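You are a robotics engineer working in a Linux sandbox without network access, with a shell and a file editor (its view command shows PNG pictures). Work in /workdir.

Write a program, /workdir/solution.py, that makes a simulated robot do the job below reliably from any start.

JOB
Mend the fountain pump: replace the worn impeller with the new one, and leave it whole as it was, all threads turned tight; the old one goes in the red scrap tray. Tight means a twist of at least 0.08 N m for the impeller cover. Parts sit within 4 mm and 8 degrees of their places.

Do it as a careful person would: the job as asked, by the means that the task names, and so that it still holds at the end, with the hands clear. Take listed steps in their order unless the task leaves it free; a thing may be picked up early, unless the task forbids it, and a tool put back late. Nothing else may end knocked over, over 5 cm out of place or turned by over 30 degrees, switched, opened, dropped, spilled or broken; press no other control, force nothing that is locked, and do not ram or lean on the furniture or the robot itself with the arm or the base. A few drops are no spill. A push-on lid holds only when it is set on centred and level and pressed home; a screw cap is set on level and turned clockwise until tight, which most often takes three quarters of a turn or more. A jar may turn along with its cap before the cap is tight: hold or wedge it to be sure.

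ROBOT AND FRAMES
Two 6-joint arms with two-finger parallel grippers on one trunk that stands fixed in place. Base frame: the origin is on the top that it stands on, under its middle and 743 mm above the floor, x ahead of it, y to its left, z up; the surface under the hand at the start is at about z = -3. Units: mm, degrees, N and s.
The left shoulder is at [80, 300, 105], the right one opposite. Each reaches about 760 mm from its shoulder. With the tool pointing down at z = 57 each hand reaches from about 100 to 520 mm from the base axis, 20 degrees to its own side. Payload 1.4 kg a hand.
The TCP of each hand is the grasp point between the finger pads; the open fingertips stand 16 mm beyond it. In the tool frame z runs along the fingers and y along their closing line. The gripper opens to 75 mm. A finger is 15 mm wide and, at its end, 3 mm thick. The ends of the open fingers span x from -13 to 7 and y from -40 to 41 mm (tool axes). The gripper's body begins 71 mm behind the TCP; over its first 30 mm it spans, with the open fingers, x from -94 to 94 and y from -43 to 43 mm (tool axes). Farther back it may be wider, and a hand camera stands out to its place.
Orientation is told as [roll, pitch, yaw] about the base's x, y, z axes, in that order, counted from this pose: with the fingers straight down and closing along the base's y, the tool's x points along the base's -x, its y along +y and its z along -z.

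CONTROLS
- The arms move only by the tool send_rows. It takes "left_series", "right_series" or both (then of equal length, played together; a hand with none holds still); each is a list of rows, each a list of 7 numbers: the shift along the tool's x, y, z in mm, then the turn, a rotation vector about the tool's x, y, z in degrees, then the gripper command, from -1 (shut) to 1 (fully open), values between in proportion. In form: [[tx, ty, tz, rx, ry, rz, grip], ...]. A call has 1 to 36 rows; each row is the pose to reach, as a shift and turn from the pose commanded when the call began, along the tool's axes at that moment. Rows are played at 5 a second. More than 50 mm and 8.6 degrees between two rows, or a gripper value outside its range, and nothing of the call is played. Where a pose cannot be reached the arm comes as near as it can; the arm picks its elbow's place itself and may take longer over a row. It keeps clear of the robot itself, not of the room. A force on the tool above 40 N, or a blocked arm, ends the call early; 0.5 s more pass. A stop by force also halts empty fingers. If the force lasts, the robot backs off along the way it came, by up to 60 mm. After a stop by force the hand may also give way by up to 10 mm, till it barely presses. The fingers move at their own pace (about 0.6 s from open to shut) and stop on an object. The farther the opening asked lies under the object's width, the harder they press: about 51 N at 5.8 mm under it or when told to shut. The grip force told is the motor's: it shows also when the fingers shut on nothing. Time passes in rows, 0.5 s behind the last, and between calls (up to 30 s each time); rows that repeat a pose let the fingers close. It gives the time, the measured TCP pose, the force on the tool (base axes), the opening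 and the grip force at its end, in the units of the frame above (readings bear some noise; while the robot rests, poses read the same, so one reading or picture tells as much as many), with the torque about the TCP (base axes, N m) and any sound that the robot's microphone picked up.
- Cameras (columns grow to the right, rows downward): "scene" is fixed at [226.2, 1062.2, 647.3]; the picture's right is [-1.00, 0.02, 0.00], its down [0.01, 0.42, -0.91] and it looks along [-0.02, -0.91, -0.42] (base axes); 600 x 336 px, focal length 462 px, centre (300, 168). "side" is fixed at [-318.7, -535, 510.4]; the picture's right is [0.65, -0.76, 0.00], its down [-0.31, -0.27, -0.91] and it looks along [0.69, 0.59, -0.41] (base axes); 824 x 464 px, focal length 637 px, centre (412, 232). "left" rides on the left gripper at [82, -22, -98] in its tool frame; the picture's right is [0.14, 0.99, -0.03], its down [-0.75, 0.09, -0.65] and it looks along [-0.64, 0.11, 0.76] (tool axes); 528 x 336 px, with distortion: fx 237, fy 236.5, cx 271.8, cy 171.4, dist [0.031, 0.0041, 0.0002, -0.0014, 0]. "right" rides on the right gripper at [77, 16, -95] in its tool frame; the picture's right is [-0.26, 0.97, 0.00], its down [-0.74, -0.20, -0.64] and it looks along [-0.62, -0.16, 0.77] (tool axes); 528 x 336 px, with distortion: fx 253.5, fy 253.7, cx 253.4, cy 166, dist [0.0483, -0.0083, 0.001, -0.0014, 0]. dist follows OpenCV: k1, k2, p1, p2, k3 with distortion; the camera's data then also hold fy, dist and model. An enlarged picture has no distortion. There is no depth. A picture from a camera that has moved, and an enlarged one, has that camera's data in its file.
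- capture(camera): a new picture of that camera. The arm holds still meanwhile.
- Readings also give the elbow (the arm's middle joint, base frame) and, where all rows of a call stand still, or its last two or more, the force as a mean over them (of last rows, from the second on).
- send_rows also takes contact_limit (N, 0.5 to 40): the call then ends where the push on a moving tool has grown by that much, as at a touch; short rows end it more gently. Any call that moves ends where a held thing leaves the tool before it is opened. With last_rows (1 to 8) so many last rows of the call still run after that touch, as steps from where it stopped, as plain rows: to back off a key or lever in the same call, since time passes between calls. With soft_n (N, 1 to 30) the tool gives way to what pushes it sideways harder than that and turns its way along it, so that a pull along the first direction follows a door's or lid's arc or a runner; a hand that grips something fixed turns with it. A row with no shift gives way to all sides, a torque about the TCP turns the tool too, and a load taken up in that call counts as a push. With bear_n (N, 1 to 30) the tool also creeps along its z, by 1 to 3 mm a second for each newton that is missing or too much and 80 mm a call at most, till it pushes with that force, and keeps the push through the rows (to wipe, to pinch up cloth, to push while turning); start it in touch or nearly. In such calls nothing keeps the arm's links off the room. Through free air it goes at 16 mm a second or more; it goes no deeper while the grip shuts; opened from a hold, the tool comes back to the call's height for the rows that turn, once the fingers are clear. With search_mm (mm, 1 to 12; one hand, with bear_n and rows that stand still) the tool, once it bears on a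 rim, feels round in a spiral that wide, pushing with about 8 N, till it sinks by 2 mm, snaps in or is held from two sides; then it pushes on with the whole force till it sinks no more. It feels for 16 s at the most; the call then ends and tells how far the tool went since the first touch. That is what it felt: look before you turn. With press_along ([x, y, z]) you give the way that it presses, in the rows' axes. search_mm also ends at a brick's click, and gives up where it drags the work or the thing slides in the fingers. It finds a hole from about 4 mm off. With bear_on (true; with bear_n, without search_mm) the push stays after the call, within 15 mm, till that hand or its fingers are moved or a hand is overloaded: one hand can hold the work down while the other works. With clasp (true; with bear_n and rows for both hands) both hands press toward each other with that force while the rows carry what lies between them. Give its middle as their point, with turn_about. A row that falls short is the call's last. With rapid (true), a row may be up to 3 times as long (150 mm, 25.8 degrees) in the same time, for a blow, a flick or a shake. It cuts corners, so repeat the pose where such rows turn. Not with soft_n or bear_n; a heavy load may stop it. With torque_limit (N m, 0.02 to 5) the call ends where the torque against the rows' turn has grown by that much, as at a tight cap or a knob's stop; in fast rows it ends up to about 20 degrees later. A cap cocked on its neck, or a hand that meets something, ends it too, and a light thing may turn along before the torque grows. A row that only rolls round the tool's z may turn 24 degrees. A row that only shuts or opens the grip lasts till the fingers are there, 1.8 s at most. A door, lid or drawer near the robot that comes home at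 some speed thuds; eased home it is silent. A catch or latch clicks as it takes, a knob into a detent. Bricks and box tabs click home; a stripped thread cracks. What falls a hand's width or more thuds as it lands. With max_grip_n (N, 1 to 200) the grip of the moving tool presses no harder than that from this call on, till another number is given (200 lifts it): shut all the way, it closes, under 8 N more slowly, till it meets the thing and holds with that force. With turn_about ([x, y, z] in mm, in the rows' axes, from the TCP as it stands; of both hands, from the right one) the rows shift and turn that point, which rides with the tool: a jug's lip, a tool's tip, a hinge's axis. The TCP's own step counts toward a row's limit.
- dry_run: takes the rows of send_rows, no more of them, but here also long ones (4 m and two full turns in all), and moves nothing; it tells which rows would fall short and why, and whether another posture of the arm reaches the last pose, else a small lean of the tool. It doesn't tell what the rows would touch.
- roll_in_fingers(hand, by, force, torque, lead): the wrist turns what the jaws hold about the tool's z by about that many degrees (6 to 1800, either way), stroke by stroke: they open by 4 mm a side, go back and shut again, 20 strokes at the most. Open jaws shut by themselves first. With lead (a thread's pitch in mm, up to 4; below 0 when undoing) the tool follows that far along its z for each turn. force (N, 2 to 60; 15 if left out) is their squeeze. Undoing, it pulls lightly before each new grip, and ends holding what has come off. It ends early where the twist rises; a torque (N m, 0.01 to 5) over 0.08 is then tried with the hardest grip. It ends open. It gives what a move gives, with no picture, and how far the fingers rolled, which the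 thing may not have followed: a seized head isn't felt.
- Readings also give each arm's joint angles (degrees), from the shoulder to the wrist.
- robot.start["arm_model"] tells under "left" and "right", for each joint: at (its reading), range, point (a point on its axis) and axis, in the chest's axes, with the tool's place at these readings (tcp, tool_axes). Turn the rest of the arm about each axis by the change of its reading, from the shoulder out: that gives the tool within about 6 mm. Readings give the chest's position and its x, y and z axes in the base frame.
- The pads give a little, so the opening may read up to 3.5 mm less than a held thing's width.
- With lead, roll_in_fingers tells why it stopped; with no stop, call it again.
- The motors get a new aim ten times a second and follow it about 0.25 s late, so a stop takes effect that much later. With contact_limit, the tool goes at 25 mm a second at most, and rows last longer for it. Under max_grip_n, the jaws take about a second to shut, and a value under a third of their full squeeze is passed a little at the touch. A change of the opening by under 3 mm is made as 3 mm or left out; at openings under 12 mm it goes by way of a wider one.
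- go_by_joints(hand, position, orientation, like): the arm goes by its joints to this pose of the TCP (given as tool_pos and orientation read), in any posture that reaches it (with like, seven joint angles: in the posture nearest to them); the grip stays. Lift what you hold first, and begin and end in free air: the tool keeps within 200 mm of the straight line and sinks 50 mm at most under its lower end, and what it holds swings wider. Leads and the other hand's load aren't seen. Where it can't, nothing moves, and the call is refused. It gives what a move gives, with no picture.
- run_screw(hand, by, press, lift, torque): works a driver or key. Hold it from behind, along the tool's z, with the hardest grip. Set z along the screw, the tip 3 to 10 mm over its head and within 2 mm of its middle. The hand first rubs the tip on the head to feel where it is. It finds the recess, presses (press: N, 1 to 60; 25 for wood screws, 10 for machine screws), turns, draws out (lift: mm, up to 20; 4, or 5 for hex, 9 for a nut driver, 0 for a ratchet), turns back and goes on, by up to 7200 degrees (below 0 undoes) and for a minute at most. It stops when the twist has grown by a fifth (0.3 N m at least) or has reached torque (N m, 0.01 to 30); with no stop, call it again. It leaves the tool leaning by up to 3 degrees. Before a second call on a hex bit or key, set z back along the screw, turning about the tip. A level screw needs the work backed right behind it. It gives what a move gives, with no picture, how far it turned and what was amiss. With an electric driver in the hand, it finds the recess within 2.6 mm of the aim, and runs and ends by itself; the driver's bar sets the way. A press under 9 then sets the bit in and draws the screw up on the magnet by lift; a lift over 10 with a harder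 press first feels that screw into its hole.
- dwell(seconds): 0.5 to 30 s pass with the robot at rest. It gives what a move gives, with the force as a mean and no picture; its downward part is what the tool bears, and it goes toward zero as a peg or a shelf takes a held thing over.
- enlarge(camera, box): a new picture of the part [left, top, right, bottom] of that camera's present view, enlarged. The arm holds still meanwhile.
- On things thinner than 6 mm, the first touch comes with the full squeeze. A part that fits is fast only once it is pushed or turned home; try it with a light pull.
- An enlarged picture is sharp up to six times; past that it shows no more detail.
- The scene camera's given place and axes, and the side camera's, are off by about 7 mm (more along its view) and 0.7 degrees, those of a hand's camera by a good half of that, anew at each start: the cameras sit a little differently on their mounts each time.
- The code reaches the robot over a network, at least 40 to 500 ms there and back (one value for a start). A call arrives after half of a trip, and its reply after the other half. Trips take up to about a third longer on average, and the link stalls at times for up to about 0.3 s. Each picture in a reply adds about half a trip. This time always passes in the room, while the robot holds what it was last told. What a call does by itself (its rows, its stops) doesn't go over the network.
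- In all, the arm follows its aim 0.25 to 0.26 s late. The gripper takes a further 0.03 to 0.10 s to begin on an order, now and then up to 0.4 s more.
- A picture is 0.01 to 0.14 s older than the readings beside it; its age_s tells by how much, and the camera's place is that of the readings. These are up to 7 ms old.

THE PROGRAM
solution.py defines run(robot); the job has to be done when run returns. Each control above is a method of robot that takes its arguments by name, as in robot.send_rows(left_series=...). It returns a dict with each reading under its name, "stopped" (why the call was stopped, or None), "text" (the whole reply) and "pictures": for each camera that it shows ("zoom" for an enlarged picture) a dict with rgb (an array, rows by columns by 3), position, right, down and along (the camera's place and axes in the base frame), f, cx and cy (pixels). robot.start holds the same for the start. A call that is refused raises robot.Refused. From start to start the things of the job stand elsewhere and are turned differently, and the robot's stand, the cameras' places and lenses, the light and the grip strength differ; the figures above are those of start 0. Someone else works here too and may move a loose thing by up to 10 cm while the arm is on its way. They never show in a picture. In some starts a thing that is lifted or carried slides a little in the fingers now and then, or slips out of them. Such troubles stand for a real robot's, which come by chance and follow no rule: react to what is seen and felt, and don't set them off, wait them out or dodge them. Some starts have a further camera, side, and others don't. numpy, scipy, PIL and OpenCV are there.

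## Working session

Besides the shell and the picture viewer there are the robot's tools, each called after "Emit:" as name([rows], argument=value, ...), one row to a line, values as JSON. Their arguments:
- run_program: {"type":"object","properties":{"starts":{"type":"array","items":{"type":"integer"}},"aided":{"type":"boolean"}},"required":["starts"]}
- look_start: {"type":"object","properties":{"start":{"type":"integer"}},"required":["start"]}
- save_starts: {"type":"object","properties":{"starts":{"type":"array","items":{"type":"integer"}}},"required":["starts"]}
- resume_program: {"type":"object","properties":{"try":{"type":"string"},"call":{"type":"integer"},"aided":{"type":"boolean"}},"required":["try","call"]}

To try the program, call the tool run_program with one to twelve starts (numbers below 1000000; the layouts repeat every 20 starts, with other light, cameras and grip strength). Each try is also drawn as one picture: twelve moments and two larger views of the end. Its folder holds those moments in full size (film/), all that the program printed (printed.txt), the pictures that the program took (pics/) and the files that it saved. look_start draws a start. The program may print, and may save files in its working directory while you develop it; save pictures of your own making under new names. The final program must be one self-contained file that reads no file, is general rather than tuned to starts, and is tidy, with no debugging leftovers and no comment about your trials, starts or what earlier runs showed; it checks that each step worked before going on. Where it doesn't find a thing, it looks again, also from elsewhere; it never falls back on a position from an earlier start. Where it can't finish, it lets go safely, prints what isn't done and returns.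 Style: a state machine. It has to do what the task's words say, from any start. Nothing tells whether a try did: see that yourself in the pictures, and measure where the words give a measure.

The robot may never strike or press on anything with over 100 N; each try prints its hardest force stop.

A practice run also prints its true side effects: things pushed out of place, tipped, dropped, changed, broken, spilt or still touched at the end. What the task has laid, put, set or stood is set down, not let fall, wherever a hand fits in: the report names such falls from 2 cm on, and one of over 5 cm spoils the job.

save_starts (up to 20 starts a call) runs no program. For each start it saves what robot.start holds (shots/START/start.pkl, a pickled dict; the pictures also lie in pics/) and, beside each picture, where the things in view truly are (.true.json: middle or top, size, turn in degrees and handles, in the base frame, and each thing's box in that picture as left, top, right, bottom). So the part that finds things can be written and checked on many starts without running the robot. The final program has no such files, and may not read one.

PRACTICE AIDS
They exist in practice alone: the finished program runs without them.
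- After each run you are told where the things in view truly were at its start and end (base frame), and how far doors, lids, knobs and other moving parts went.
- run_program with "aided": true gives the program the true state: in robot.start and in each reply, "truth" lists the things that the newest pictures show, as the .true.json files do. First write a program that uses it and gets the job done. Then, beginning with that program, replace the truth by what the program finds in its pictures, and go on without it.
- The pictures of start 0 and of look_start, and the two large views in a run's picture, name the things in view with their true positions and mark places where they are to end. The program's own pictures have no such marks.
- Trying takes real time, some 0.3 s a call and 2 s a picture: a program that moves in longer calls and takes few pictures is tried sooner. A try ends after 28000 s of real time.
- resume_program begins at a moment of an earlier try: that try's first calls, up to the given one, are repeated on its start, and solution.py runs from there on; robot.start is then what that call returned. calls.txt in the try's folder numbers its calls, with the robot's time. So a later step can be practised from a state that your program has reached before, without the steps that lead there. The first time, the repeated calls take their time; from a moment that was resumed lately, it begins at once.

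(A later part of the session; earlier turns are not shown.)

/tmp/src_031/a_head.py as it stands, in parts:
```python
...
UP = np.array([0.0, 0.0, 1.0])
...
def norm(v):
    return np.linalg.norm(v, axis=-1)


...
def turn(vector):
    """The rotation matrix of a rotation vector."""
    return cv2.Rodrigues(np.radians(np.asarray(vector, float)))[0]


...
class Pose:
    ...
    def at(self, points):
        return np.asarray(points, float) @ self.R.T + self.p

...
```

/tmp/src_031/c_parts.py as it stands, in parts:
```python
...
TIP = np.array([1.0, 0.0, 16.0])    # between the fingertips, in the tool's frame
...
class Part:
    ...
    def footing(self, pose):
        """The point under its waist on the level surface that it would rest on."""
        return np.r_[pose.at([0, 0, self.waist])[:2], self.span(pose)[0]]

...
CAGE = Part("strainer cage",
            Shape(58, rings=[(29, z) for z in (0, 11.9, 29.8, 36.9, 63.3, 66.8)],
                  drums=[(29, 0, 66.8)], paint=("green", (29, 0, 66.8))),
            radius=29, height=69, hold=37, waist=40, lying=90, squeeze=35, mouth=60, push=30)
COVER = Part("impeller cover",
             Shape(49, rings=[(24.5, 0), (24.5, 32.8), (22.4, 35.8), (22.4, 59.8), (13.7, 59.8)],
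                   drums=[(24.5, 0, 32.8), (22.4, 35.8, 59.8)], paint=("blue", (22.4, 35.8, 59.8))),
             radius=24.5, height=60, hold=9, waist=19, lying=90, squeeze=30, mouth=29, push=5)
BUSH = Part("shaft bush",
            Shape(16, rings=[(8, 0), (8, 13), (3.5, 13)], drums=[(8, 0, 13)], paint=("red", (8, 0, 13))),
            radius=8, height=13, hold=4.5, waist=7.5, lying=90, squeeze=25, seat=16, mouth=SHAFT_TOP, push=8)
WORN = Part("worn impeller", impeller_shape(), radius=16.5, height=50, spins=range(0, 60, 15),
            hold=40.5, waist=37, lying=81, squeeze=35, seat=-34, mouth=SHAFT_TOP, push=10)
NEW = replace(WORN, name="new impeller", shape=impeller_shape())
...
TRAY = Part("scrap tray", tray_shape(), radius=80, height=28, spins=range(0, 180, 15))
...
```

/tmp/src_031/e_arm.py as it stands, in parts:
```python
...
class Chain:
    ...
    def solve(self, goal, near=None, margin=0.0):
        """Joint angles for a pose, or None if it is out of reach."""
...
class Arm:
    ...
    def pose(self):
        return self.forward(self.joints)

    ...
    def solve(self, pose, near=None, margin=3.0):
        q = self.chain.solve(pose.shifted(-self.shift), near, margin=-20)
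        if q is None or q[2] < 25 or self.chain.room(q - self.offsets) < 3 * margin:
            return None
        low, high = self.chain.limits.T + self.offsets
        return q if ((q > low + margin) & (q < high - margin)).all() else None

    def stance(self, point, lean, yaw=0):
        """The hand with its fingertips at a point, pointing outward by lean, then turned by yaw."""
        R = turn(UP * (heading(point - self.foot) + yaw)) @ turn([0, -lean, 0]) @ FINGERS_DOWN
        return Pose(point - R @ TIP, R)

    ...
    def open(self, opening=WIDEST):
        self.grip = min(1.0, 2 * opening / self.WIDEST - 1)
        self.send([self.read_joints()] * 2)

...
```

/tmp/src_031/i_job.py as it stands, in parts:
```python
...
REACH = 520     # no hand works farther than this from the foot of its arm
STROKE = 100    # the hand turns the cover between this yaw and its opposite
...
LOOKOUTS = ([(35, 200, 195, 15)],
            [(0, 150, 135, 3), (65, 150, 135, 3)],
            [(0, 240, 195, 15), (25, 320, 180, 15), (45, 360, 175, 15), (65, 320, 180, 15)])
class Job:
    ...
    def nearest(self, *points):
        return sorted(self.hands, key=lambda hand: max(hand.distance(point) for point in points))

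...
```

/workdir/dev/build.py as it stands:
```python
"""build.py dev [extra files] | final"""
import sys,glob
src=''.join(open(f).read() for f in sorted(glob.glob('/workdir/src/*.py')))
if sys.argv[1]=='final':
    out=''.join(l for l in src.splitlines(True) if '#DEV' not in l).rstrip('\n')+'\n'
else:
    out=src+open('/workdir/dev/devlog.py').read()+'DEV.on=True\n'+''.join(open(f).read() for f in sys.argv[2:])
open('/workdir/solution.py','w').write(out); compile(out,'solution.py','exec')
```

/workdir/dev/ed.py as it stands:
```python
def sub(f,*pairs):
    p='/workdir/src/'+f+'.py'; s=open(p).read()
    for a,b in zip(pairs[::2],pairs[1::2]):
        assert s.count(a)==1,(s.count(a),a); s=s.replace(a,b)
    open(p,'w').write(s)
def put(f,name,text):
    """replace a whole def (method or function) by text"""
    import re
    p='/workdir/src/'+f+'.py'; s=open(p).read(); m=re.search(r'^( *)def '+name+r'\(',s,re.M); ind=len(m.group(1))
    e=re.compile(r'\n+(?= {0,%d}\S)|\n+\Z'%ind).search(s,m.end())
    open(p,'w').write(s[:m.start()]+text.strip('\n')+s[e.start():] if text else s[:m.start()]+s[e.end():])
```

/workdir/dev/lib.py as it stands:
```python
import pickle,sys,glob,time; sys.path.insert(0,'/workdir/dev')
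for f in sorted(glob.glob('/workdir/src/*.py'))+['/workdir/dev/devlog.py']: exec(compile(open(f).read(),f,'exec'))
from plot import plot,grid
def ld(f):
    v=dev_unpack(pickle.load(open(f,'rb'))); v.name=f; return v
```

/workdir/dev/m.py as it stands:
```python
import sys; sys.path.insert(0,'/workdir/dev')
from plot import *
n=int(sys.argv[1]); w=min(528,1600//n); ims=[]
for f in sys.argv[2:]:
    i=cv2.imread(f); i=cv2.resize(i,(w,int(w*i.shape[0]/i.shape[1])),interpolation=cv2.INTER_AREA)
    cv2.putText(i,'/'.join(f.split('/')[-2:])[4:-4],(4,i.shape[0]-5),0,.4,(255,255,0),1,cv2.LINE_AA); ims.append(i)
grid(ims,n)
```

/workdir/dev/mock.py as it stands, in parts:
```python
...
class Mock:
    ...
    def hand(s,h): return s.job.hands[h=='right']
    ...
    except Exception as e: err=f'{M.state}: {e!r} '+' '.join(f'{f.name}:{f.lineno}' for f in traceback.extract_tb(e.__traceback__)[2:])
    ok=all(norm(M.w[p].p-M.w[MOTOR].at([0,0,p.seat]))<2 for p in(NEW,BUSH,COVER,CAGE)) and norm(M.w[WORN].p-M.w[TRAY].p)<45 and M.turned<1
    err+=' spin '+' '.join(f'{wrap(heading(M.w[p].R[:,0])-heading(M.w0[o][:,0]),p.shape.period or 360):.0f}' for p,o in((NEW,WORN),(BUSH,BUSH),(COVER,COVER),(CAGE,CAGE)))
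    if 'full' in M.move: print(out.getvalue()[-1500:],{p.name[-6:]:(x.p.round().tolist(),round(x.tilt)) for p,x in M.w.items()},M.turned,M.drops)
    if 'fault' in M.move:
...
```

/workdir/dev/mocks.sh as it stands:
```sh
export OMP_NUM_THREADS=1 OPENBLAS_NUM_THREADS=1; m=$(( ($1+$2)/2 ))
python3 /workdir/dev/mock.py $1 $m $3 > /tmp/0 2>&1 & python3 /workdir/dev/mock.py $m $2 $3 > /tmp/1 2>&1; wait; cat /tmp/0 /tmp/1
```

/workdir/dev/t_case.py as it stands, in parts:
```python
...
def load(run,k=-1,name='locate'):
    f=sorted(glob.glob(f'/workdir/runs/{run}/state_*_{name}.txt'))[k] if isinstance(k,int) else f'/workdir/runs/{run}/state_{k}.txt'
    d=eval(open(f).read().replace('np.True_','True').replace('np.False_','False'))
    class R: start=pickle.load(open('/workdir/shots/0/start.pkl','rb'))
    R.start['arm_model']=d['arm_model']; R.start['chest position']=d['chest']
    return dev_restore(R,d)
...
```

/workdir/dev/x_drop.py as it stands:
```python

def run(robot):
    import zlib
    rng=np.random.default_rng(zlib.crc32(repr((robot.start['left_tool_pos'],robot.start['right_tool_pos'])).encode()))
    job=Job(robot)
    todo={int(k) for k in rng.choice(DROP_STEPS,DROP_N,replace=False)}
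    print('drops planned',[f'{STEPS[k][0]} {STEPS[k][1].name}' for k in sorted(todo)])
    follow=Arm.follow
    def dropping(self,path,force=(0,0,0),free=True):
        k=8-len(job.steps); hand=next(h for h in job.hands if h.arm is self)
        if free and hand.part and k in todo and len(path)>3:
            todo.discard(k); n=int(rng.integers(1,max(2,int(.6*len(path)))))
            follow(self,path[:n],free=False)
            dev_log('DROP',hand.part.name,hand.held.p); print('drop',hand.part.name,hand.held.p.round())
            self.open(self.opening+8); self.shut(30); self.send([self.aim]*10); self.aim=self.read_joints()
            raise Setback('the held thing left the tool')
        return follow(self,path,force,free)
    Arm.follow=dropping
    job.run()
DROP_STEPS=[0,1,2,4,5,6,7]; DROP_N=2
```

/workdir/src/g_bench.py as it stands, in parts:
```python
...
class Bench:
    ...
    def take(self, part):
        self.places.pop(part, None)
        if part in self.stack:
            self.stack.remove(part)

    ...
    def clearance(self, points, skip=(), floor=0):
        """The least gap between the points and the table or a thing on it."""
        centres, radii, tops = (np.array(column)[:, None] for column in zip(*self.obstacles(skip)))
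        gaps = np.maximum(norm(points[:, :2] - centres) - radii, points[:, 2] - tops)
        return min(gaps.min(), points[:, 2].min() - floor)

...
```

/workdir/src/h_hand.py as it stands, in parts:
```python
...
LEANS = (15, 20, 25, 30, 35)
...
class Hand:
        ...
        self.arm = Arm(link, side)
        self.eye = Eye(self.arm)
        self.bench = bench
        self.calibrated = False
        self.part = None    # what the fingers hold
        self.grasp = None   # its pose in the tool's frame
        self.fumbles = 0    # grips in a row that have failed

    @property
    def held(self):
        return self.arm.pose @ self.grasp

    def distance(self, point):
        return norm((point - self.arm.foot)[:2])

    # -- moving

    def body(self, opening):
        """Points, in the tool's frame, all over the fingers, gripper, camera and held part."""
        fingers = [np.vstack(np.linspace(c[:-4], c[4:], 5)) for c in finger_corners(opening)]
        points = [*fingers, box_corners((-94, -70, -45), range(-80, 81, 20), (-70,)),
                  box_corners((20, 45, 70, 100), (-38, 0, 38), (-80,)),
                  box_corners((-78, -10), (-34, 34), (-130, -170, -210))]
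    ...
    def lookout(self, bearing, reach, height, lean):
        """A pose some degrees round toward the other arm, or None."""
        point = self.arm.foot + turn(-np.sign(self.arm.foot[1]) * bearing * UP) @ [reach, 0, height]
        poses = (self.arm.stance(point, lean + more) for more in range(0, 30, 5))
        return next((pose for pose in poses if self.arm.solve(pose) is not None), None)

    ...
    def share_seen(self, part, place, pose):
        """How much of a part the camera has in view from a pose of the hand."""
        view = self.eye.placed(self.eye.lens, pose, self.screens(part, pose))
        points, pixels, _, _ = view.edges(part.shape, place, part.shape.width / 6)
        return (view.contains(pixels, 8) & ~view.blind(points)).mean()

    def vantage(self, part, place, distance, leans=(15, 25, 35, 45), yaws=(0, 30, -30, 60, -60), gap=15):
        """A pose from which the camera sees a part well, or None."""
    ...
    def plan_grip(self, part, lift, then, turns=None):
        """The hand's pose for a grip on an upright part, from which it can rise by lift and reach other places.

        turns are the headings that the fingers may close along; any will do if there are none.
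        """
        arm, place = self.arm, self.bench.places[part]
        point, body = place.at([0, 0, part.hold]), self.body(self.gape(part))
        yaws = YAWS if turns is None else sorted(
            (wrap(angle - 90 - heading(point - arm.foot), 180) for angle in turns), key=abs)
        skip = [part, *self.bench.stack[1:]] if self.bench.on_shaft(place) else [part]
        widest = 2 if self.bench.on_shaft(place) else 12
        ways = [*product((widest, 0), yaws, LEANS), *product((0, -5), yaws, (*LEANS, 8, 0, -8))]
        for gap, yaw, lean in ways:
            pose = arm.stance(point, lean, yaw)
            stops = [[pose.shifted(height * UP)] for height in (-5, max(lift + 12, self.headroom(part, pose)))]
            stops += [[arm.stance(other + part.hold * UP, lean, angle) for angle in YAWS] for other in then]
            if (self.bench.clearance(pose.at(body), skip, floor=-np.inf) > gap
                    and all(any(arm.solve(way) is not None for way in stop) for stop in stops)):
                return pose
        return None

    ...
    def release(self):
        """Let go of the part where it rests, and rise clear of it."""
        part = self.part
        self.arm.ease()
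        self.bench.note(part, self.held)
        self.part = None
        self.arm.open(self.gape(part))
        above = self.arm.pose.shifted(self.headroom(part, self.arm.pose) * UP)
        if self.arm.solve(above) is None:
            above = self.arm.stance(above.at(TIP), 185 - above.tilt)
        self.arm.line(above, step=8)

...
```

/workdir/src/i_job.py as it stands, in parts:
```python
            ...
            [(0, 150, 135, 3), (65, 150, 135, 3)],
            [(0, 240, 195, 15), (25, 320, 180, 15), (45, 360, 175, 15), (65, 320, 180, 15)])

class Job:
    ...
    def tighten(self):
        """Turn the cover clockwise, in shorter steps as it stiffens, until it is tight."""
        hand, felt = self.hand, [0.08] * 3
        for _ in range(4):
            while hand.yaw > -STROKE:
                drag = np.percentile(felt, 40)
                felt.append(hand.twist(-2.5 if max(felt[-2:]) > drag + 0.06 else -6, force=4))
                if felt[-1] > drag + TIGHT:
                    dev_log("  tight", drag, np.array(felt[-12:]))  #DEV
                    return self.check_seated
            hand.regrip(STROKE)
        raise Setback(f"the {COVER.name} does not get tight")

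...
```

```bash
cd /workdir && PYTHONPATH=dev python3 - <<'EOF'
from ed import *
sub('i_job','''            while hand.yaw > -STROKE:
''','''            while hand.yaw > -STROKE and hand.lean < 24:
''')
sub('h_hand','''    @property
    def yaw(self):''','''    @property
    def lean(self):
        """How far the hand is tipped from pointing straight down."""
        return 180 - self.arm.pose.tilt

    @property
    def yaw(self):''','''above = self.arm.stance(above.at(TIP), 185 - above.tilt)''','''above = self.arm.stance(above.at(TIP), self.lean + 5)''')
s=open('dev/mock.py').read().replace("norm(M.w[WORN].p-M.w[TRAY].p)<45","norm(WORN.footing(M.w[WORN])-M.w[TRAY].p)<45"); open('dev/mock.py','w').write(s)
EOF
sh dev/mocks.sh 0 20 | awk '{printf "%s:%s:%s ",$1,$2,$3}'; echo; timeout 380 sh dev/mocks.sh 300 330 "move" >/dev/null; cat /tmp/0 /tmp/1 | awk '$2!="ok" || $6<1 {print} $2=="ok"{n++} END{print n" ok of "NR}' | cut -c1-380
```

```text
0:ok:442 1:ok:459 2:ok:443 3:ok:442 4:ok:458 5:ok:443 6:ok:463 7:ok:440 8:ok:463 9:ok:441 10:ok:444 11:ok:446 12:ok:437 13:ok:447 14:ok:450 15:ok:463 16:ok:471 17:ok:446 18:ok:437 19:ok:457 
307 FAIL 525 2682 17s 16 survey leaf 109 scrap y 467  spin 0 -40 -4 63 [] 0 locate: the impeller cover is nowhere to be seen
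325 FAIL 451 2063 104s 0 put_aside leaf 116 locate y 413  spin 0 16 68 -26 [] 0 shove_free: neither hand can get at the shaft bush | locate: the shaft bush is nowhere to be seen
28 ok of 30
```

```bash
cd /workdir && sed -i "s/{p.name\[-6:\]:/{p.shape.name:/" dev/mock.py; export OMP_NUM_THREADS=1 OPENBLAS_NUM_THREADS=1; (python3 dev/mock.py 307 308 move full > /tmp/a &  python3 dev/mock.py 325 326 move full > /tmp/b; wait); grep "'pump'" /tmp/a /tmp/b | cut -c1-500;  python3 dev/mock.py 12 13 drop full | tail -8 | cut -c1-500
```

```text
/tmp/a: {'pump': ([269.0, 74.0, 66.0], 0), 'shaft': ([269.0, 74.0, 66.0], 0), 'worn': ([320.0, -193.0, 4.0], 0), 'bush': ([269.0, 74.0, 82.0], 0), 'cover': ([141.0, -9.0, 0.0], 0), 'cage': ([295.0, 303.0, 0.0], 0), 'new': ([269.0, 74.0, 32.0], 0), 'tray': ([320.0, -193.0, 0.0], 0), 'leaflet': ([481.0, -1.0, 2.0], 0)} 360.0 []
/tmp/b: {'pump': ([303.0, 78.0, 66.0], 0), 'shaft': ([303.0, 78.0, 66.0], 0), 'worn': ([306.0, -238.0, 4.0], 0), 'bush': ([173.0, 274.0, 0.0], 0), 'cover': ([300.0, 320.0, 0.0], 0), 'cage': ([172.0, 103.0, 0.0], 0), 'new': ([303.0, 78.0, 32.0], 0), 'tray': ([306.0, -238.0, 0.0], 0), 'leaflet': ([520.0, 100.0, 2.0], 0)} 360.0 []
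put_on: the left arm was stopped: slip
pick_up_fallen: the left arm was stopped: slip
Not done: fit the shaft bush, fit the impeller cover, fit the strainer cage.
 {'pump': ([320.0, 144.0, 66.0], 0), 'shaft': ([320.0, 144.0, 66.0], 0), 'worn': ([307.0, -149.0, 4.0], 1), 'bush': ([250.0, 440.0, 13.0], 180), 'cover': ([160.0, 40.0, 0.0], 0), 'cage': ([300.0, 310.0, 0.0], 0), 'new': ([320.0, 144.0, 32.0], 0), 'tray': ([306.0, -149.0, 0.0], 0), 'leaflet': ([565.0, 230.0, 2.0], 0)} 360.0 [' bush [236. 412.   8.] 90 -152', ' bush [312. 448.   8.] 90 51']
12 FAIL 589 2785 41s 4 pick_up_fallen leaf 75 grip y 595  spin 0 -23 -17 33 [' bush [236. 412.   8.] 90 -152', ' bush [312. 448.   8.] 90 51'] 12 
```

```bash
cd /workdir/dev && cat > t_cover.py <<'EOF'
from t_case import *
j=load(sys.argv[1] if sys.argv[1:] else '031_start85',-1); B=j.bench
for p in (CAGE,COVER,BUSH,NEW): B.take(p)
part=BUSH
poses=[(h,p) for L in LOOKOUTS for h in j.hands for p in (h.lookout(*l) for l in L)]
print([p is not None for h,p in poses])
def seen(x):
    n=0
    for h,p in poses:
        if p is None: continue
        c=(p@h.eye.lens.camera).p
        n+= norm(c-x.p)<430 and min(h.share_seen(q,x,p) for q in (BUSH,COVER))>.6
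    return n
def grip(x):
    B.places[part]=x; o='.'
    for h in j.nearest(x.p):
        if h.distance(x.p)<REACH:
            v=any(h.vantage(part,x,d) for d in (170,210,260,330))
            if h.plan_grip(part,30,[]): o='#' if v else 'v'
        if o=='#': break
    B.take(part); return o
for X in range(475,74,-25):
    a=b=''
    for Y in range(500,-501,-25):
        x=Pose([X,Y,0]); free=B.clearance(x.at(part.hull),floor=-99)>0
        a+=str(min(9,seen(x))).replace('0','.') if free else ' '; b+=(grip(x) if 'g' in sys.argv[2:] else '') if free else ' '
    print(f'{X:4}',a,'|',b,flush=True)
EOF
time python3 t_cover.py 031_start85 g
```

```text
[True, True, True, True, True, True, True, True, True, True, True, True, True, True]
 475 ..111133    23333343344333333222222221... | ########    #############################
 450 .111223344433434445566555443323333332111. | #########################################
 425 11111334444344566566666755433344444211111 | #########################################
 400 11111233333334456654455896544444333321111 | #########################################
 375 2111123333322333....1346875421. 233321111 | ############################### #########
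 350 2211123222122333      45555      33311112 | ################      #####      ########
 325 2221.1112232433       22355      32211122 | ###############       #####      ########
 300 111111111123443       12355      111..122 | ###############       #####      ########
 275 111111111123434       42235      11111111 | ###############       #####      ########
 250 1111111111224443  555552224      11111111 | ################  ..#######      ########
 225 11111111112222222344555533332221111111111 | #########################################
 200 .1111111...122222444334422223211111111111 | #########################################
 175 ..11........222233333322222222....1111111 | #######...#####################...#######
 150 ...........1122223321111222221........... | #####.......#################.......#####
 125 ...........11222221.1111122211........... | ####........#################........####
 100 ....         122211...111122         .... | ####         ###############         .###
  75 ...           1221111122211           ... | ###           #############           ###
real	2m44.850s
user	2m44.717s
sys	0m0.260s
```

```bash
cd /workdir/dev && cat > t_near.py <<'EOF'
from t_case import *
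j=load('031_start85',-1); h=j.hands[0]; a=h.arm
for r in (100,110,120,130,140):
    x=a.foot+[r,0,5]
    print(r,[(l,y) for l in (8,0,-8,-16,-24,-32) for y in (0,90) if all(a.solve(a.stance(x+z*UP,l,y)) is not None for z in (-5,42))])
for b,r,z in ((25,130,135),(25,120,120),(25,140,150),(95,200,160),(100,170,135),(-40,170,160)):
    print(b,r,z,[l for l in range(-20,30,5) if a.solve(a.stance(a.foot+turn(-b*UP)@[r,0,z],l)) is not None])
EOF
python3 t_near.py; cd ..; PYTHONPATH=dev python3 - <<'EOF'
from ed import *
sub('i_job','''(65, 320, 180, 15)])''','''(65, 320, 180, 15)],
            [(25, 140, 120, -5), (85, 180, 160, 8), (-25, 140, 120, -5), (-50, 180, 160, 8)])''')
EOF
cd dev; python3 t_cover.py 031_start85
```

```text
100 [(-32, 0)]
110 [(-32, 0)]
120 [(-24, 0), (-32, 0)]
130 [(-24, 0), (-24, 90), (-32, 0), (-32, 90)]
140 [(-8, 90), (-16, 0), (-16, 90), (-24, 0), (-24, 90), (-32, 0), (-32, 90)]
25 130 135 [-5, 0, 5, 10, 15, 20, 25]
25 120 120 [-10, -5, 0, 5, 10, 15, 20]
25 140 150 [0, 5, 10, 15, 20, 25]
95 200 160 [0, 5, 10, 15, 20, 25]
100 170 135 [-5, 0, 5, 10, 15, 20, 25]
-40 170 160 [5, 10, 15, 20, 25]
[True, True, True, True, True, True, True, True, True, True, True, True, True, True, True, True, True, True, True, True, True, True]
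 475 ..121133    33333343344333333222222221... |     
 450 .333233345434545445566555454423333332321. | 
 425 33343434454455677666666766544354444324332 | 
 400 24444333344445567654455997655544333454432 | 
 375 3344444344433444....1346986521. 234454443 |  
 350 3444444233333444      46776      34544433 |             
 325 445433223353544       33476      33544443 |              
 300 233443222244554       23477      22433454 |              
 275 233433333344545       53347      23444432 |              
 250 2234333333435554  768763335      33344422 |         
 225 22323333333333344565677744443343333344422 | 
 200 23322333111233444665447743434323333334322 | 
 175 2222111..11133346654554554433311223222333 | 
 150 221111.....11234555433335433321...1111222 | 
 125 2211.......1122344323333343311......11122 | 
 100 2111         123433222333222         1122 |                   
  75 1..           1343333344431           112 |                       
```

```bash
cd /workdir && PYTHONPATH=dev python3 - <<'EOF'
from ed import *
sub('h_hand','(*LEANS, 8, 0, -8)','(*LEANS, 8, 0, -8, -16, -24)')
EOF
export OMP_NUM_THREADS=1 OPENBLAS_NUM_THREADS=1; (python3 dev/mock.py 307 308 move > /tmp/a &  python3 dev/mock.py 4 5 > /tmp/b; wait); cat /tmp/a /tmp/b | cut -c1-300
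cp -r src /tmp/src_032; python3 dev/build.py dev dev/x_drop.py
```

```text
307 ok 516 2250 14s 16 survey leaf 109 scrap y 467  spin 0 -40 0 0 [] 0 
4 ok 458 2007 11s 15 survey leaf 86 put_aside y 453  spin -0 -0 0 -0 [] 0 
```

Emit:
run_program(starts=[200,201,202,203,204,205,206,207,208,209,210,211], aided=true)

```text
start 200: the program ran to its end; ended at 852 s after 442 calls; force stops 0; side effects: none; picture: runs/032_start200/film.png
truly, at the start (base frame, mm): new impeller middle [268.0, 194.0, 22.0], turned 147.0 degrees; strainer cage middle [240.0, 30.0, 98.0], turned -91.0 degrees; red scrap tray top [264.0, -245.0, 1.0], turned -106.0 degrees; scrap tray middle [264.0, -245.0, 11.0], turned -106.0 degrees; pump leaflet middle [541.0, 85.0, 130.0], turned -89.0 degrees; pump motor middle [240.0, -6.0, 45.0], turned -91.0 degrees
truly, at the end (base frame, mm): new impeller middle [268.0, 194.0, 22.0], turned 147.0 degrees; shaft bushing middle [240.0, 30.0, 85.0], turned -92.0 degrees; impeller cover middle [195.0, 134.0, 28.0], turned 130.0 degrees; strainer cage middle [306.0, 327.0, 31.0], turned -27.0 degrees; worn impeller middle [240.0, 30.0, 54.0], turned -91.0 degrees; red scrap tray top [264.0, -245.0, 1.0], turned -106.0 degrees; scrap tray middle [264.0, -245.0, 11.0], turned -106.0 degrees; pump motor middle [240.0, -5.0, 45.0], turned -91.0 degrees; pump leaflet middle [541.0, 85.0, 130.0], turned -89.0 degrees
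drops planned ['take off impeller cover', 'fit new impeller']
drop impeller cover [229.  52. 116.]
put_aside: the held thing left the tool
pick_up_fallen: the impeller cover is no longer where it was
pick_up_fallen: the impeller cover is no longer where it was
pick_up_fallen: the impeller cover is no longer where it was
pick_up_fallen: the impeller cover is no longer where it was
locate: the impeller cover is nowhere to be seen
pick_up_fallen: the impeller cover is no longer where it was
pick_up_fallen: the impeller cover is no longer where it was
pick_up_fallen: the impeller cover is no longer where it was
pick_up_fallen: the impeller cover is no longer where it was
locate: the impeller cover is nowhere to be seen
Not done: take off the impeller cover, take off the shaft bush, scrap the worn impeller, fit the new impeller, fit the shaft bush, fit the impeller cover, fit the strainer cage.

start 201: the program ran to its end; ended at 1013 s after 671 calls; force stops 0; side effects: none; picture: runs/032_start201/film.png
truly, at the start (base frame, mm): new impeller middle [253.0, 265.0, 22.0], turned 5.0 degrees; foam ring middle [266.0, -62.0, 111.0], turned -86.0 degrees; impeller cover middle [266.0, -62.0, 92.0], turned -86.0 degrees; strainer cage middle [266.0, -62.0, 98.0], turned -86.0 degrees; scrap tray middle [275.0, -361.0, 11.0], turned -95.0 degrees; pump motor middle [268.0, -98.0, 45.0], turned -86.0 degrees; pump leaflet middle [554.0, 24.0, 130.0], turned -108.0 degrees
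truly, at the end (base frame, mm): new impeller middle [266.0, -62.0, 54.0], turned -90.0 degrees; foam ring middle [266.0, -62.0, 111.0], turned -89.0 degrees; impeller cover middle [266.0, -62.0, 92.0], turned -87.0 degrees; strainer cage middle [266.0, -62.0, 98.0], turned -11.0 degrees; worn impeller middle [274.0, -362.0, 26.0], turned -107.0 degrees; red scrap tray top [275.0, -361.0, 1.0], turned -95.0 degrees; scrap tray middle [275.0, -361.0, 11.0], turned -95.0 degrees; pump motor middle [268.0, -97.0, 45.0], turned -85.0 degrees; pump leaflet middle [554.0, 24.0, 130.0], turned -108.0 degrees
drops planned ['take off strainer cage', 'fit strainer cage']
drop strainer cage [262. -17. 161.]
put_aside: the held thing left the tool
drop strainer cage [248. 102.  70.]
put_on: the held thing left the tool
The pump is mended.

start 202: the program ran to its end; ended at 1565 s after 830 calls; force stops 0; side effects: none; picture: runs/032_start202/film.png
truly, at the start (base frame, mm): new impeller middle [231.0, 218.0, 22.0], turned -69.0 degrees; foam ring middle [337.0, 92.0, 111.0], turned -105.0 degrees; impeller cover middle [337.0, 92.0, 91.0], turned -105.0 degrees; strainer cage middle [337.0, 92.0, 97.0], turned -105.0 degrees; red scrap tray top [301.0, -212.0, 1.0], turned -106.0 degrees; scrap tray middle [301.0, -212.0, 11.0], turned -106.0 degrees; pump leaflet middle [549.0, 91.0, 129.0], turned -86.0 degrees; pump motor middle [328.0, 58.0, 45.0], turned -105.0 degrees
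truly, at the end (base frame, mm): new impeller middle [334.0, 93.0, 54.0], turned -102.0 degrees; foam ring middle [334.0, 94.0, 111.0], turned -101.0 degrees; impeller cover middle [334.0, 93.0, 91.0], turned -103.0 degrees; strainer cage middle [334.0, 93.0, 97.0], turned 29.0 degrees; worn impeller middle [308.0, -210.0, 26.0], turned 171.0 degrees; red scrap tray top [301.0, -212.0, 1.0], turned -106.0 degrees; scrap tray middle [301.0, -212.0, 11.0], turned -106.0 degrees; pump motor middle [326.0, 58.0, 45.0], turned -104.0 degrees; pump leaflet middle [549.0, 91.0, 129.0], turned -86.0 degrees
drops planned ['take off strainer cage', 'fit strainer cage']
survey: the left hand's views of the pump do not agree
drop strainer cage [288. 118. 169.]
put_aside: the held thing left the tool
drop strainer cage [176.  71. 103.]
put_on: the held thing left the tool
put_on: the left arm was stopped: stopped in row 6 (left hand): the held thing left the tool; the commanded pose is now the measured one
The pump is mended.

start 203: the program ran to its end; ended at 861 s after 566 calls; force stops 0; side effects: none; picture: runs/032_start203/film.png
truly, at the start (base frame, mm): new impeller middle [302.0, 209.0, 19.0], turned -76.0 degrees; foam ring middle [285.0, 37.0, 108.0], turned -81.0 degrees; impeller cover middle [285.0, 37.0, 89.0], turned -81.0 degrees; strainer cage middle [285.0, 37.0, 95.0], turned -81.0 degrees; scrap tray middle [299.0, -237.0, 8.0], turned -80.0 degrees; pump leaflet middle [577.0, 182.0, 127.0], turned -110.0 degrees; pump motor middle [290.0, 2.0, 43.0], turned -81.0 degrees
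truly, at the end (base frame, mm): new impeller middle [285.0, 38.0, 51.0], turned -82.0 degrees; foam ring middle [285.0, 38.0, 108.0], turned -82.0 degrees; impeller cover middle [285.0, 38.0, 89.0], turned -83.0 degrees; strainer cage middle [285.0, 38.0, 95.0], turned -79.0 degrees; worn impeller middle [299.0, -240.0, 23.0], turned -76.0 degrees; scrap tray middle [299.0, -237.0, 8.0], turned -80.0 degrees; pump motor middle [290.0, 3.0, 43.0], turned -81.0 degrees; pump leaflet middle [577.0, 182.0, 127.0], turned -110.0 degrees
drops planned ['take off shaft bush', 'fit shaft bush']
drop shaft bush [255. 119. 122.]
put_aside: the held thing left the tool
drop shaft bush [255. 168.  43.]
put_on: the held thing left the tool
The pump is mended.

start 204: the program ran to its end; ended at 919 s after 649 calls; force stops 0; side effects: none; picture: runs/032_start204/film.png
truly, at the start (base frame, mm): new impeller middle [252.0, 349.0, 20.0], turned -149.0 degrees; foam ring middle [278.0, 79.0, 109.0], turned -94.0 degrees; impeller cover middle [278.0, 79.0, 90.0], turned -94.0 degrees; strainer cage middle [278.0, 79.0, 96.0], turned -94.0 degrees; red scrap tray top [271.0, -234.0, -1.0], turned -98.0 degrees; scrap tray middle [271.0, -234.0, 9.0], turned -98.0 degrees; pump leaflet middle [587.0, 169.0, 127.0], turned -102.0 degrees; pump motor middle [275.0, 44.0, 43.0], turned -94.0 degrees
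truly, at the end (base frame, mm): new impeller middle [277.0, 79.0, 52.0], turned 86.0 degrees; foam ring middle [278.0, 79.0, 109.0], turned -145.0 degrees; impeller cover middle [277.0, 79.0, 90.0], turned -137.0 degrees; strainer cage middle [277.0, 79.0, 96.0], turned -66.0 degrees; worn impeller middle [274.0, -235.0, 24.0], turned 165.0 degrees; red scrap tray top [271.0, -234.0, -1.0], turned -98.0 degrees; scrap tray middle [271.0, -234.0, 9.0], turned -98.0 degrees; pump motor middle [275.0, 44.0, 43.0], turned -94.0 degrees; pump leaflet middle [587.0, 169.0, 127.0], turned -102.0 degrees
drops planned ['fit impeller cover', 'fit strainer cage']
drop impeller cover [150.  41.  70.]
put_on: the held thing left the tool
drop strainer cage [241. 177.  74.]
put_on: the held thing left the tool
The pump is mended.

start 205: the program ran to its end; ended at 1104 s after 612 calls; force stops 0; side effects: none; picture: runs/032_start205/film.png
truly, at the start (base frame, mm): new impeller middle [358.0, 193.0, 21.0], turned -110.0 degrees; foam ring middle [303.0, 78.0, 110.0], turned -85.0 degrees; strainer cage middle [303.0, 78.0, 97.0], turned -85.0 degrees; red scrap tray top [306.0, -238.0, 0.0], turned -82.0 degrees; scrap tray middle [306.0, -238.0, 10.0], turned -82.0 degrees; pump leaflet middle [615.0, 122.0, 129.0], turned -77.0 degrees; pump motor middle [306.0, 42.0, 44.0], turned -85.0 degrees
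truly, at the end (base frame, mm): new impeller middle [302.0, 77.0, 53.0], turned 157.0 degrees; foam ring middle [302.0, 77.0, 110.0], turned -67.0 degrees; impeller cover middle [302.0, 77.0, 91.0], turned -69.0 degrees; strainer cage middle [302.0, 77.0, 97.0], turned -84.0 degrees; worn impeller middle [305.0, -238.0, 25.0], turned -76.0 degrees; red scrap tray top [306.0, -238.0, 0.0], turned -82.0 degrees; scrap tray middle [306.0, -238.0, 10.0], turned -82.0 degrees; pump motor middle [306.0, 42.0, 44.0], turned -84.0 degrees; pump leaflet middle [615.0, 122.0, 129.0], turned -77.0 degrees
drops planned ['take off impeller cover', 'fit new impeller']
drop impeller cover [302.  79. 121.]
put_aside: the held thing left the tool
drop new impeller [353. 197.  63.]
put_on: the held thing left the tool
The pump is mended.

start 206: the program ran to its end; ended at 1348 s after 654 calls; force stops 0; side effects: none; picture: runs/032_start206/film.png
truly, at the start (base frame, mm): new impeller middle [118.0, 95.0, 21.0], turned -32.0 degrees; foam ring middle [229.0, -26.0, 110.0], turned -93.0 degrees; impeller cover middle [229.0, -26.0, 91.0], turned -93.0 degrees; strainer cage middle [229.0, -26.0, 97.0], turned -93.0 degrees; red scrap tray top [208.0, -336.0, 0.0], turned -77.0 degrees; scrap tray middle [208.0, -336.0, 10.0], turned -77.0 degrees; pump leaflet middle [488.0, 45.0, 129.0], turned -101.0 degrees; pump motor middle [227.0, -62.0, 45.0], turned -93.0 degrees
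truly, at the end (base frame, mm): new impeller middle [230.0, -27.0, 53.0], turned -30.0 degrees; foam ring middle [229.0, -27.0, 110.0], turned -93.0 degrees; impeller cover middle [230.0, -27.0, 91.0], turned -95.0 degrees; strainer cage middle [230.0, -27.0, 97.0], turned -93.0 degrees; worn impeller middle [210.0, -337.0, 25.0], turned -149.0 degrees; red scrap tray top [208.0, -336.0, 0.0], turned -77.0 degrees; scrap tray middle [208.0, -336.0, 10.0], turned -77.0 degrees; pump motor middle [229.0, -63.0, 45.0], turned -90.0 degrees; pump leaflet middle [488.0, 45.0, 129.0], turned -101.0 degrees
drops planned ['take off impeller cover', 'fit new impeller']
drop impeller cover [243. -49. 133.]
put_aside: the held thing left the tool
drop new impeller [115.  89.  55.]
put_on: the held thing left the tool
The pump is mended.

start 207: the program ran to its end; ended at 1329 s after 695 calls; force stops 0; side effects: none; picture: runs/032_start207/film.png
truly, at the start (base frame, mm): new impeller middle [335.0, 237.0, 23.0], turned -169.0 degrees; foam ring middle [269.0, 74.0, 112.0], turned -82.0 degrees; impeller cover middle [269.0, 74.0, 92.0], turned -82.0 degrees; strainer cage middle [269.0, 74.0, 98.0], turned -82.0 degrees; scrap tray middle [294.0, -201.0, 12.0], turned -102.0 degrees; pump motor middle [274.0, 38.0, 46.0], turned -82.0 degrees; pump leaflet middle [578.0, -9.0, 130.0], turned -95.0 degrees
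truly, at the end (base frame, mm): new impeller middle [269.0, 74.0, 55.0], turned -140.0 degrees; foam ring middle [270.0, 73.0, 112.0], turned -78.0 degrees; impeller cover middle [269.0, 74.0, 92.0], turned -77.0 degrees; strainer cage middle [269.0, 74.0, 98.0], turned -83.0 degrees; worn impeller middle [294.0, -197.0, 27.0], turned -66.0 degrees; scrap tray middle [294.0, -201.0, 12.0], turned -102.0 degrees; pump motor middle [274.0, 39.0, 46.0], turned -82.0 degrees
drops planned ['fit new impeller', 'fit shaft bush']
survey: the right hand's views of the pump do not agree
survey: the right hand's views of the pump do not agree
drop new impeller [333. 239. 106.]
put_on: the held thing left the tool
drop shaft bush [321. 168.  57.]
put_on: the held thing left the tool
The pump is mended.

start 208: the program ran to its end; ended at 733 s after 437 calls; force stops 0; side effects: none; picture: runs/032_start208/film.png
truly, at the start (base frame, mm): new impeller middle [240.0, 138.0, 21.0], turned -1.0 degrees; foam ring middle [297.0, 3.0, 110.0], turned -77.0 degrees; impeller cover middle [297.0, 3.0, 91.0], turned -77.0 degrees; strainer cage middle [297.0, 3.0, 97.0], turned -77.0 degrees; red scrap tray top [348.0, -252.0, 0.0], turned -86.0 degrees; scrap tray middle [348.0, -252.0, 10.0], turned -86.0 degrees; pump motor middle [305.0, -31.0, 44.0], turned -77.0 degrees; pump leaflet middle [600.0, -62.0, 129.0], turned -76.0 degrees
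truly, at the end (base frame, mm): new impeller middle [240.0, 138.0, 21.0], turned -1.0 degrees; foam ring middle [297.0, 3.0, 110.0], turned -77.0 degrees; impeller cover middle [297.0, 3.0, 91.0], turned -77.0 degrees; strainer cage middle [329.0, -147.0, 25.0], turned 11.0 degrees; red scrap tray top [348.0, -252.0, 0.0], turned -86.0 degrees; scrap tray middle [348.0, -252.0, 10.0], turned -86.0 degrees; pump motor middle [305.0, -31.0, 44.0], turned -77.0 degrees; pump leaflet middle [600.0, -62.0, 129.0], turned -76.0 degrees
drops planned ['take off strainer cage', 'take off impeller cover']
drop strainer cage [340. 166. 150.]
put_aside: the held thing left the tool
pick_up_fallen: the strainer cage is no longer where it was
pick_up_fallen: the strainer cage is no longer where it was
pick_up_fallen: the strainer cage is no longer where it was
pick_up_fallen: the strainer cage is no longer where it was
pick_up_fallen: the strainer cage is no longer where it was
pick_up_fallen: the strainer cage is no longer where it was
pick_up_fallen: the strainer cage is no longer where it was
pick_up_fallen: the strainer cage is no longer where it was
pick_up_fallen: the strainer cage is no longer where it was
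pick_up_fallen: the strainer cage is no longer where it was
pick_up_fallen: the strainer cage is no longer where it was
pick_up_fallen: the strainer cage is no longer where it was
Not done: take off the strainer cage, take off the impeller cover, take off the shaft bush, scrap the worn impeller, fit the new impeller, fit the shaft bush, fit the impeller cover, fit the strainer cage.

start 209: the program ran to its end; ended at 1679 s after 737 calls; force stops 0; side effects: none; picture: runs/032_start209/film.png
truly, at the start (base frame, mm): new impeller middle [162.0, 90.0, 25.0], turned 37.0 degrees; foam ring middle [303.0, 156.0, 114.0], turned -95.0 degrees; strainer cage middle [303.0, 156.0, 101.0], turned -95.0 degrees; red scrap tray top [289.0, -100.0, 4.0], turned -89.0 degrees; pump leaflet middle [598.0, 271.0, 132.0], turned -99.0 degrees; pump motor middle [300.0, 121.0, 48.0], turned -95.0 degrees; scrap tray middle [289.0, -100.0, 14.0], turned -89.0 degrees
truly, at the end (base frame, mm): new impeller middle [303.0, 156.0, 57.0], turned 86.0 degrees; shaft bushing middle [303.0, 157.0, 88.0], turned -104.0 degrees; foam ring middle [254.0, 431.0, 12.0], turned -22.0 degrees; impeller cover middle [161.0, -8.0, 28.0], turned -134.0 degrees; strainer cage middle [307.0, 318.0, 34.0], turned -58.0 degrees; worn impeller middle [289.0, -107.0, 29.0], turned -151.0 degrees; red scrap tray top [289.0, -100.0, 4.0], turned -89.0 degrees; pump motor middle [300.0, 121.0, 48.0], turned -95.0 degrees; scrap tray middle [289.0, -100.0, 14.0], turned -89.0 degrees; pump leaflet middle [598.0, 271.0, 132.0], turned -99.0 degrees
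drops planned ['fit impeller cover', 'fit strainer cage']
drop impeller cover [150.  -7.  50.]
put_on: the held thing left the tool
put_aside: the impeller cover does not stand where it was set down
locate: the impeller cover is nowhere to be seen
locate: the impeller cover is nowhere to be seen
locate: the impeller cover is nowhere to be seen
locate: the impeller cover is nowhere to be seen
Not done: fit the impeller cover, fit the strainer cage.

start 210: the program ran to its end; ended at 1782 s after 869 calls; force stops 0; side effects: none; picture: runs/032_start210/film.png
truly, at the start (base frame, mm): new impeller middle [299.0, -70.0, 20.0], turned -138.0 degrees; foam ring middle [274.0, 73.0, 110.0], turned -78.0 degrees; impeller cover middle [274.0, 73.0, 90.0], turned -78.0 degrees; strainer cage middle [274.0, 73.0, 96.0], turned -78.0 degrees; red scrap tray top [295.0, -181.0, -1.0], turned -76.0 degrees; scrap tray middle [295.0, -181.0, 9.0], turned -76.0 degrees; pump motor middle [281.0, 39.0, 44.0], turned -78.0 degrees; pump leaflet middle [584.0, 24.0, 128.0], turned -79.0 degrees
truly, at the end (base frame, mm): new impeller middle [299.0, -70.0, 20.0], turned -138.0 degrees; shaft bushing middle [272.0, 72.0, 84.0], turned -77.0 degrees; foam ring middle [294.0, 136.0, 17.0], turned 13.0 degrees; impeller cover middle [262.0, 198.0, 20.0], turned -14.0 degrees; strainer cage middle [311.0, 261.0, 30.0], turned -44.0 degrees; worn impeller middle [271.0, 72.0, 52.0], turned -77.0 degrees; red scrap tray top [295.0, -181.0, -1.0], turned -76.0 degrees; scrap tray middle [295.0, -181.0, 9.0], turned -76.0 degrees; pump motor middle [279.0, 37.0, 44.0], turned -77.0 degrees; pump leaflet middle [584.0, 24.0, 128.0], turned -79.0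 degrees
drops planned ['take off impeller cover', 'take off shaft bush']
drop impeller cover [297. 202. 140.]
put_aside: the held thing left the tool
locate: the impeller cover is nowhere to be seen
locate: the impeller cover is nowhere to be seen
locate: the impeller cover is nowhere to be seen
locate: the impeller cover is nowhere to be seen
Not done: take off the impeller cover, take off the shaft bush, scrap the worn impeller, fit the new impeller, fit the shaft bush, fit the impeller cover, fit the strainer cage.

start 211: the program ran to its end; ended at 1000 s after 628 calls; force stops 0; side effects: none; picture: runs/032_start211/film.png
truly, at the start (base frame, mm): new impeller middle [235.0, 189.0, 25.0], turned -120.0 degrees; foam ring middle [311.0, 72.0, 114.0], turned -92.0 degrees; impeller cover middle [311.0, 72.0, 95.0], turned -92.0 degrees; strainer cage middle [311.0, 72.0, 101.0], turned -92.0 degrees; scrap tray middle [359.0, -189.0, 14.0], turned -87.0 degrees; pump leaflet middle [595.0, 156.0, 133.0], turned -94.0 degrees; pump motor middle [310.0, 36.0, 48.0], turned -92.0 degrees
truly, at the end (base frame, mm): new impeller middle [311.0, 72.0, 57.0], turned -151.0 degrees; foam ring middle [311.0, 72.0, 114.0], turned 19.0 degrees; impeller cover middle [311.0, 72.0, 95.0], turned 39.0 degrees; strainer cage middle [311.0, 72.0, 101.0], turned -92.0 degrees; worn impeller middle [361.0, -187.0, 29.0], turned -69.0 degrees; red scrap tray top [359.0, -189.0, 4.0], turned -87.0 degrees; scrap tray middle [359.0, -189.0, 14.0], turned -87.0 degrees; pump motor middle [310.0, 37.0, 48.0], turned -92.0 degrees; pump leaflet middle [595.0, 156.0, 133.0], turned -94.0 degrees
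drops planned ['fit shaft bush', 'fit impeller cover']
drop shaft bush [320. 200.  96.]
put_on: the held thing left the tool
drop impeller cover [151.  63.  84.]
put_on: the held thing left the tool
The pump is mended.
```

```bash
cd /workdir; for s in 202 207; do echo == $s; grep -v "^~" runs/032_start$s/log.txt | awk '/STATE locate/{exit} $2=="fit"&&($3~/cage/||$3!~/leaflet|new|tray|pump/){printf "%s:%s ",substr($3,2,3) substr($3,length($3)-2),$5} $2=="TROUBLE"{print "TROUBLE"}'; echo; done; for s in 200 208; do echo == $s; grep -v "^~" runs/032_start$s/log.txt | awk '/DROP/{f=1} f' | grep -m3 -B3 "no longer" | cut -c1-170; done
```

```text
== 202
007age:0.65 008_30:0.79 010age:0.67 012age:0.48 014age:0.37 016age:0.3 018age:0.69 020age:0.67 022age:0.31 024age:0.43 024age:0.4 024age:0.33 024age:0.21 024age:0.22 024age:0.44 024age:0.67 024age:0.3 024age:0.34 TROUBLE
030age:0.34 034age:0.41 054age:0.47 055_30:0.8 057age:0.7 059age:0.71 061age:0.37 063age:0.34 065age:0.7 067age:0.73 069age:0.56 071age:0.61 071age:0.5 071age:0.48 071age:0.34 071age:0.38 071age:0.69 071age:0.73 071age:0.49 071age:0.61 073_30:0.79 075age:0.56 077age:0.55 079age:0.57 081age:0.53 083age:0.48 085age:0.54 085age:0.55 085age:0.55 085age:0.58 085age:0.33 085age:0.41 085age:0.54 
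== 207
007age:0.6 008_30:0.79 010age:0.57 012age:0.66 014age:0.61 016age:0.64 019age:0.63 021age:0.68 023age:0.47 025age:0.51 025age:0.57 025age:0.66 025age:0.61 025age:0.64 025age:0.63 025age:0.68 025age:0.47 025age:0.51 027_30:0.44 029age:0.58 031age:0.65 033age:0.62 035age:0.62 037age:0.63 039age:0.65 041age:0.55 043age:0.54 043age:0.59 043age:0.65 043age:0.62 043age:0.62 043age:0.63 043age:0.65 043age:0.56 043age:0.54 TROUBLE
049age:0.22 053age:0.55 054_30:0.43 056age:0.6 058age:0.63 060age:0.66 062age:0.63 064age:0.62 066age:0.63 068age:0.54 070age:0.54 070age:0.6 070age:0.63 070age:0.67 070age:0.63 070age:0.62 070age:0.64 070age:0.54 070age:0.54 TROUBLE
076age:0.22 080age:0.57 081_30:0.44 083age:0.59 085age:0.63 087age:0.63 089age:0.63 091age:0.61 093age:0.65 095age:0.54 097age:0.53 097age:0.59 097age:0.64 097age:0.63 097age:0.63 097age:0.61 097age:0.64 097age:0.54 097age:0.53 
== 200
  182 STATE pick_up_fallen impeller cover t 325.6 cpu 67
  185    fit f185_89_cover q 0.0 at [190.3  128.32  57.79] d [-3.27 -4.24 -0.72] tilt [-1.95  1.66]
  186    fit f186_90_cover q 0.0 at [181.25 120.72  58.67] d [-12.31 -11.84   0.16] tilt [-2.34  0.86]
  186 TROUBLE Setback('the impeller cover is no longer where it was') pick_up_fallen:1745 seize:1318
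--
  190 STATE pick_up_fallen impeller cover t 344.6 cpu 70
  193    fit f193_92_cover q 0.0 at [190.33 127.59  58.57] d [-4.05 -4.77 -0.93] tilt [-2.15  3.11]
  194    fit f194_93_cover q 0.0 at [182.48 120.55  59.5 ] d [-11.89 -11.82  -0.01] tilt [-1.97  1.64]
  194 TROUBLE Setback('the impeller cover is no longer where it was') pick_up_fallen:1745 seize:1318
--
  198 STATE pick_up_fallen impeller cover t 363.4 cpu 74
  201    fit f201_95_cover q 0.0 at [190.01 128.15  59.5 ] d [-4.3  -4.31  0.11] tilt [-2.36  2.01]
  202    fit f202_96_cover q 0.0 at [183.42 120.19  59.41] d [-10.89 -12.27   0.02] tilt [-5.21  0.66]
  202 TROUBLE Setback('the impeller cover is no longer where it was') pick_up_fallen:1745 seize:1318
== 208
  111    fit f111_81_cage q 0.53 at [ 330.95 -183.25   26.96] d [-0.51  0.85 -0.1 ] tilt [-11.72  56.08]
  114    fit f114_82_cage q 0.25 at [ 330.54 -184.18   26.73] d [-0.41 -0.93 -0.22] tilt [-10.68  56.27]
  115    fit f115_83_cage q 0.23 at [ 330.07 -182.56   27.57] d [-0.88  0.69  0.61] tilt [-12.56  54.26]
  115 TROUBLE Setback('the strainer cage is no longer where it was') pick_up_fallen:1745 seize:1318
--
  126    fit f126_86_cage q 0.52 at [ 331.28 -183.51   26.96] d [ 0.07 -0.23 -0.38] tilt [-11.61  56.1 ]
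  128    fit f128_87_cage q 0.23 at [ 331.35 -186.77   25.88] d [ 0.07 -3.26 -1.08] tilt [-10.35  56.32]
  129    fit f129_88_cage q 0.22 at [ 331.29 -199.77   26.81] d [  0.01 -16.26  -0.15] tilt [-9.99 55.07]
  129 TROUBLE Setback('the strainer cage is no longer where it was') pick_up_fallen:1745 seize:1318
--
  139    fit f139_91_cage q 0.52 at [ 330.93 -183.7    27.17] d [-0.31  0.    0.23] tilt [-11.74  56.07]
  141    fit f141_92_cage q 0.23 at [ 332.   -187.69   24.75] d [ 1.07 -3.99 -2.42] tilt [-11.39  56.15]
  142    fit f142_93_cage q 0.23 at [ 333.87 -196.53   27.19] d [  2.94 -12.83   0.02] tilt [-12.68  54.32]
  142 TROUBLE Setback('the strainer cage is no longer where it was') pick_up_fallen:1745 seize:1318
```

```bash
cd /workdir && R=runs/032_start; python3 dev/m.py 4 ${R}207/f027_*.jpg ${R}202/f010_*.jpg ${R}202/f012_*.jpg ${R}202/f014_*.jpg ${R}202/f016_*.jpg ${R}200/f185_89*.jpg ${R}208/f111_81*.jpg ${R}208/f114_82*.jpg; grep -v "^~" ${R}202/log.txt | awk '$1<=16' | cut -c1-200; grep -h "_30 q" runs/0[23]*/log.txt | awk '{print $5}' | sort -n | head -12 | tr '\n' ' '; ls ${R}210/film | head -20
```

```text
  0 STATE survey strainer cage t 0 cpu 0
  7    fit f007_1_cage q 0.65 at [345.68  64.34  87.67] d [-20.82  14.44  21.67] tilt [-5.01  3.94]
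  8    fit f008_2_30 q 0.79 at [-1.86 -1.44 -0.33] d [-1.86 -1.44 -0.33] tilt [-0.08 -0.07]
  10    fit f010_3_cage q 0.67 at [346.35  60.6   89.2 ] d [ 0.68 -3.74 23.2 ] tilt [-4.93  4.37]
  10   calibrated left [  0.     0.91   0.76   4.49   0.16  -0.1   -0.09   0.38  -0.07   1.14   1.14  -0.19  22.47 -18.92   2.54] [0.23] [-0.09 -0.08  0.02]
  12    fit f012_4_cage q 0.48 at [341.01  68.72  64.38] d [-4.67  4.39 -1.62] tilt [-1.5   1.46]
  12   calibrated left [  0.01   0.85   0.2    5.76   0.35   0.28  -0.1    0.49  -0.09   0.93   1.1   -0.37  26.65 -23.73   1.78] [2.64 4.21] [-0.12 -0.07 -0.02]
  14    fit f014_5_cage q 0.37 at [346.34  68.26  68.28] d [0.67 3.92 2.28] tilt [-4.32 -0.96]
  14   calibrated left [ -0.05   1.48   0.24   4.74  -2.16  -0.56  -1.92   1.65   0.19  -1.04  -1.63  -1.57  28.95 -15.54   4.37] [4.68 2.83 4.47] [-0.11 -0.01  0.11]
  16    fit f016_6_cage q 0.3 at [336.37  64.77  62.12] d [-9.31  0.44 -3.88] tilt [-4.66  1.33]
  16   calibrated left [ -0.05   1.48   0.24   4.74  -2.16  -0.56  -1.92   1.65   0.19  -1.04  -1.63  -1.57  28.95 -15.54   4.37] [4.68 2.83 4.47] [-0.11 -0.01  0.11]
0.43 0.44 0.44 0.7 0.71 0.71 0.72 0.72 0.73 0.73 0.73 0.73 00_0s.png
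01_59s.png
02_99s.png
03_191s.png
04_297s.png
05_412s.png
06_637s.png
07_834s.png
08_1028s.png
09_1268s.png
10_1485s.png
11_1782s.png
```

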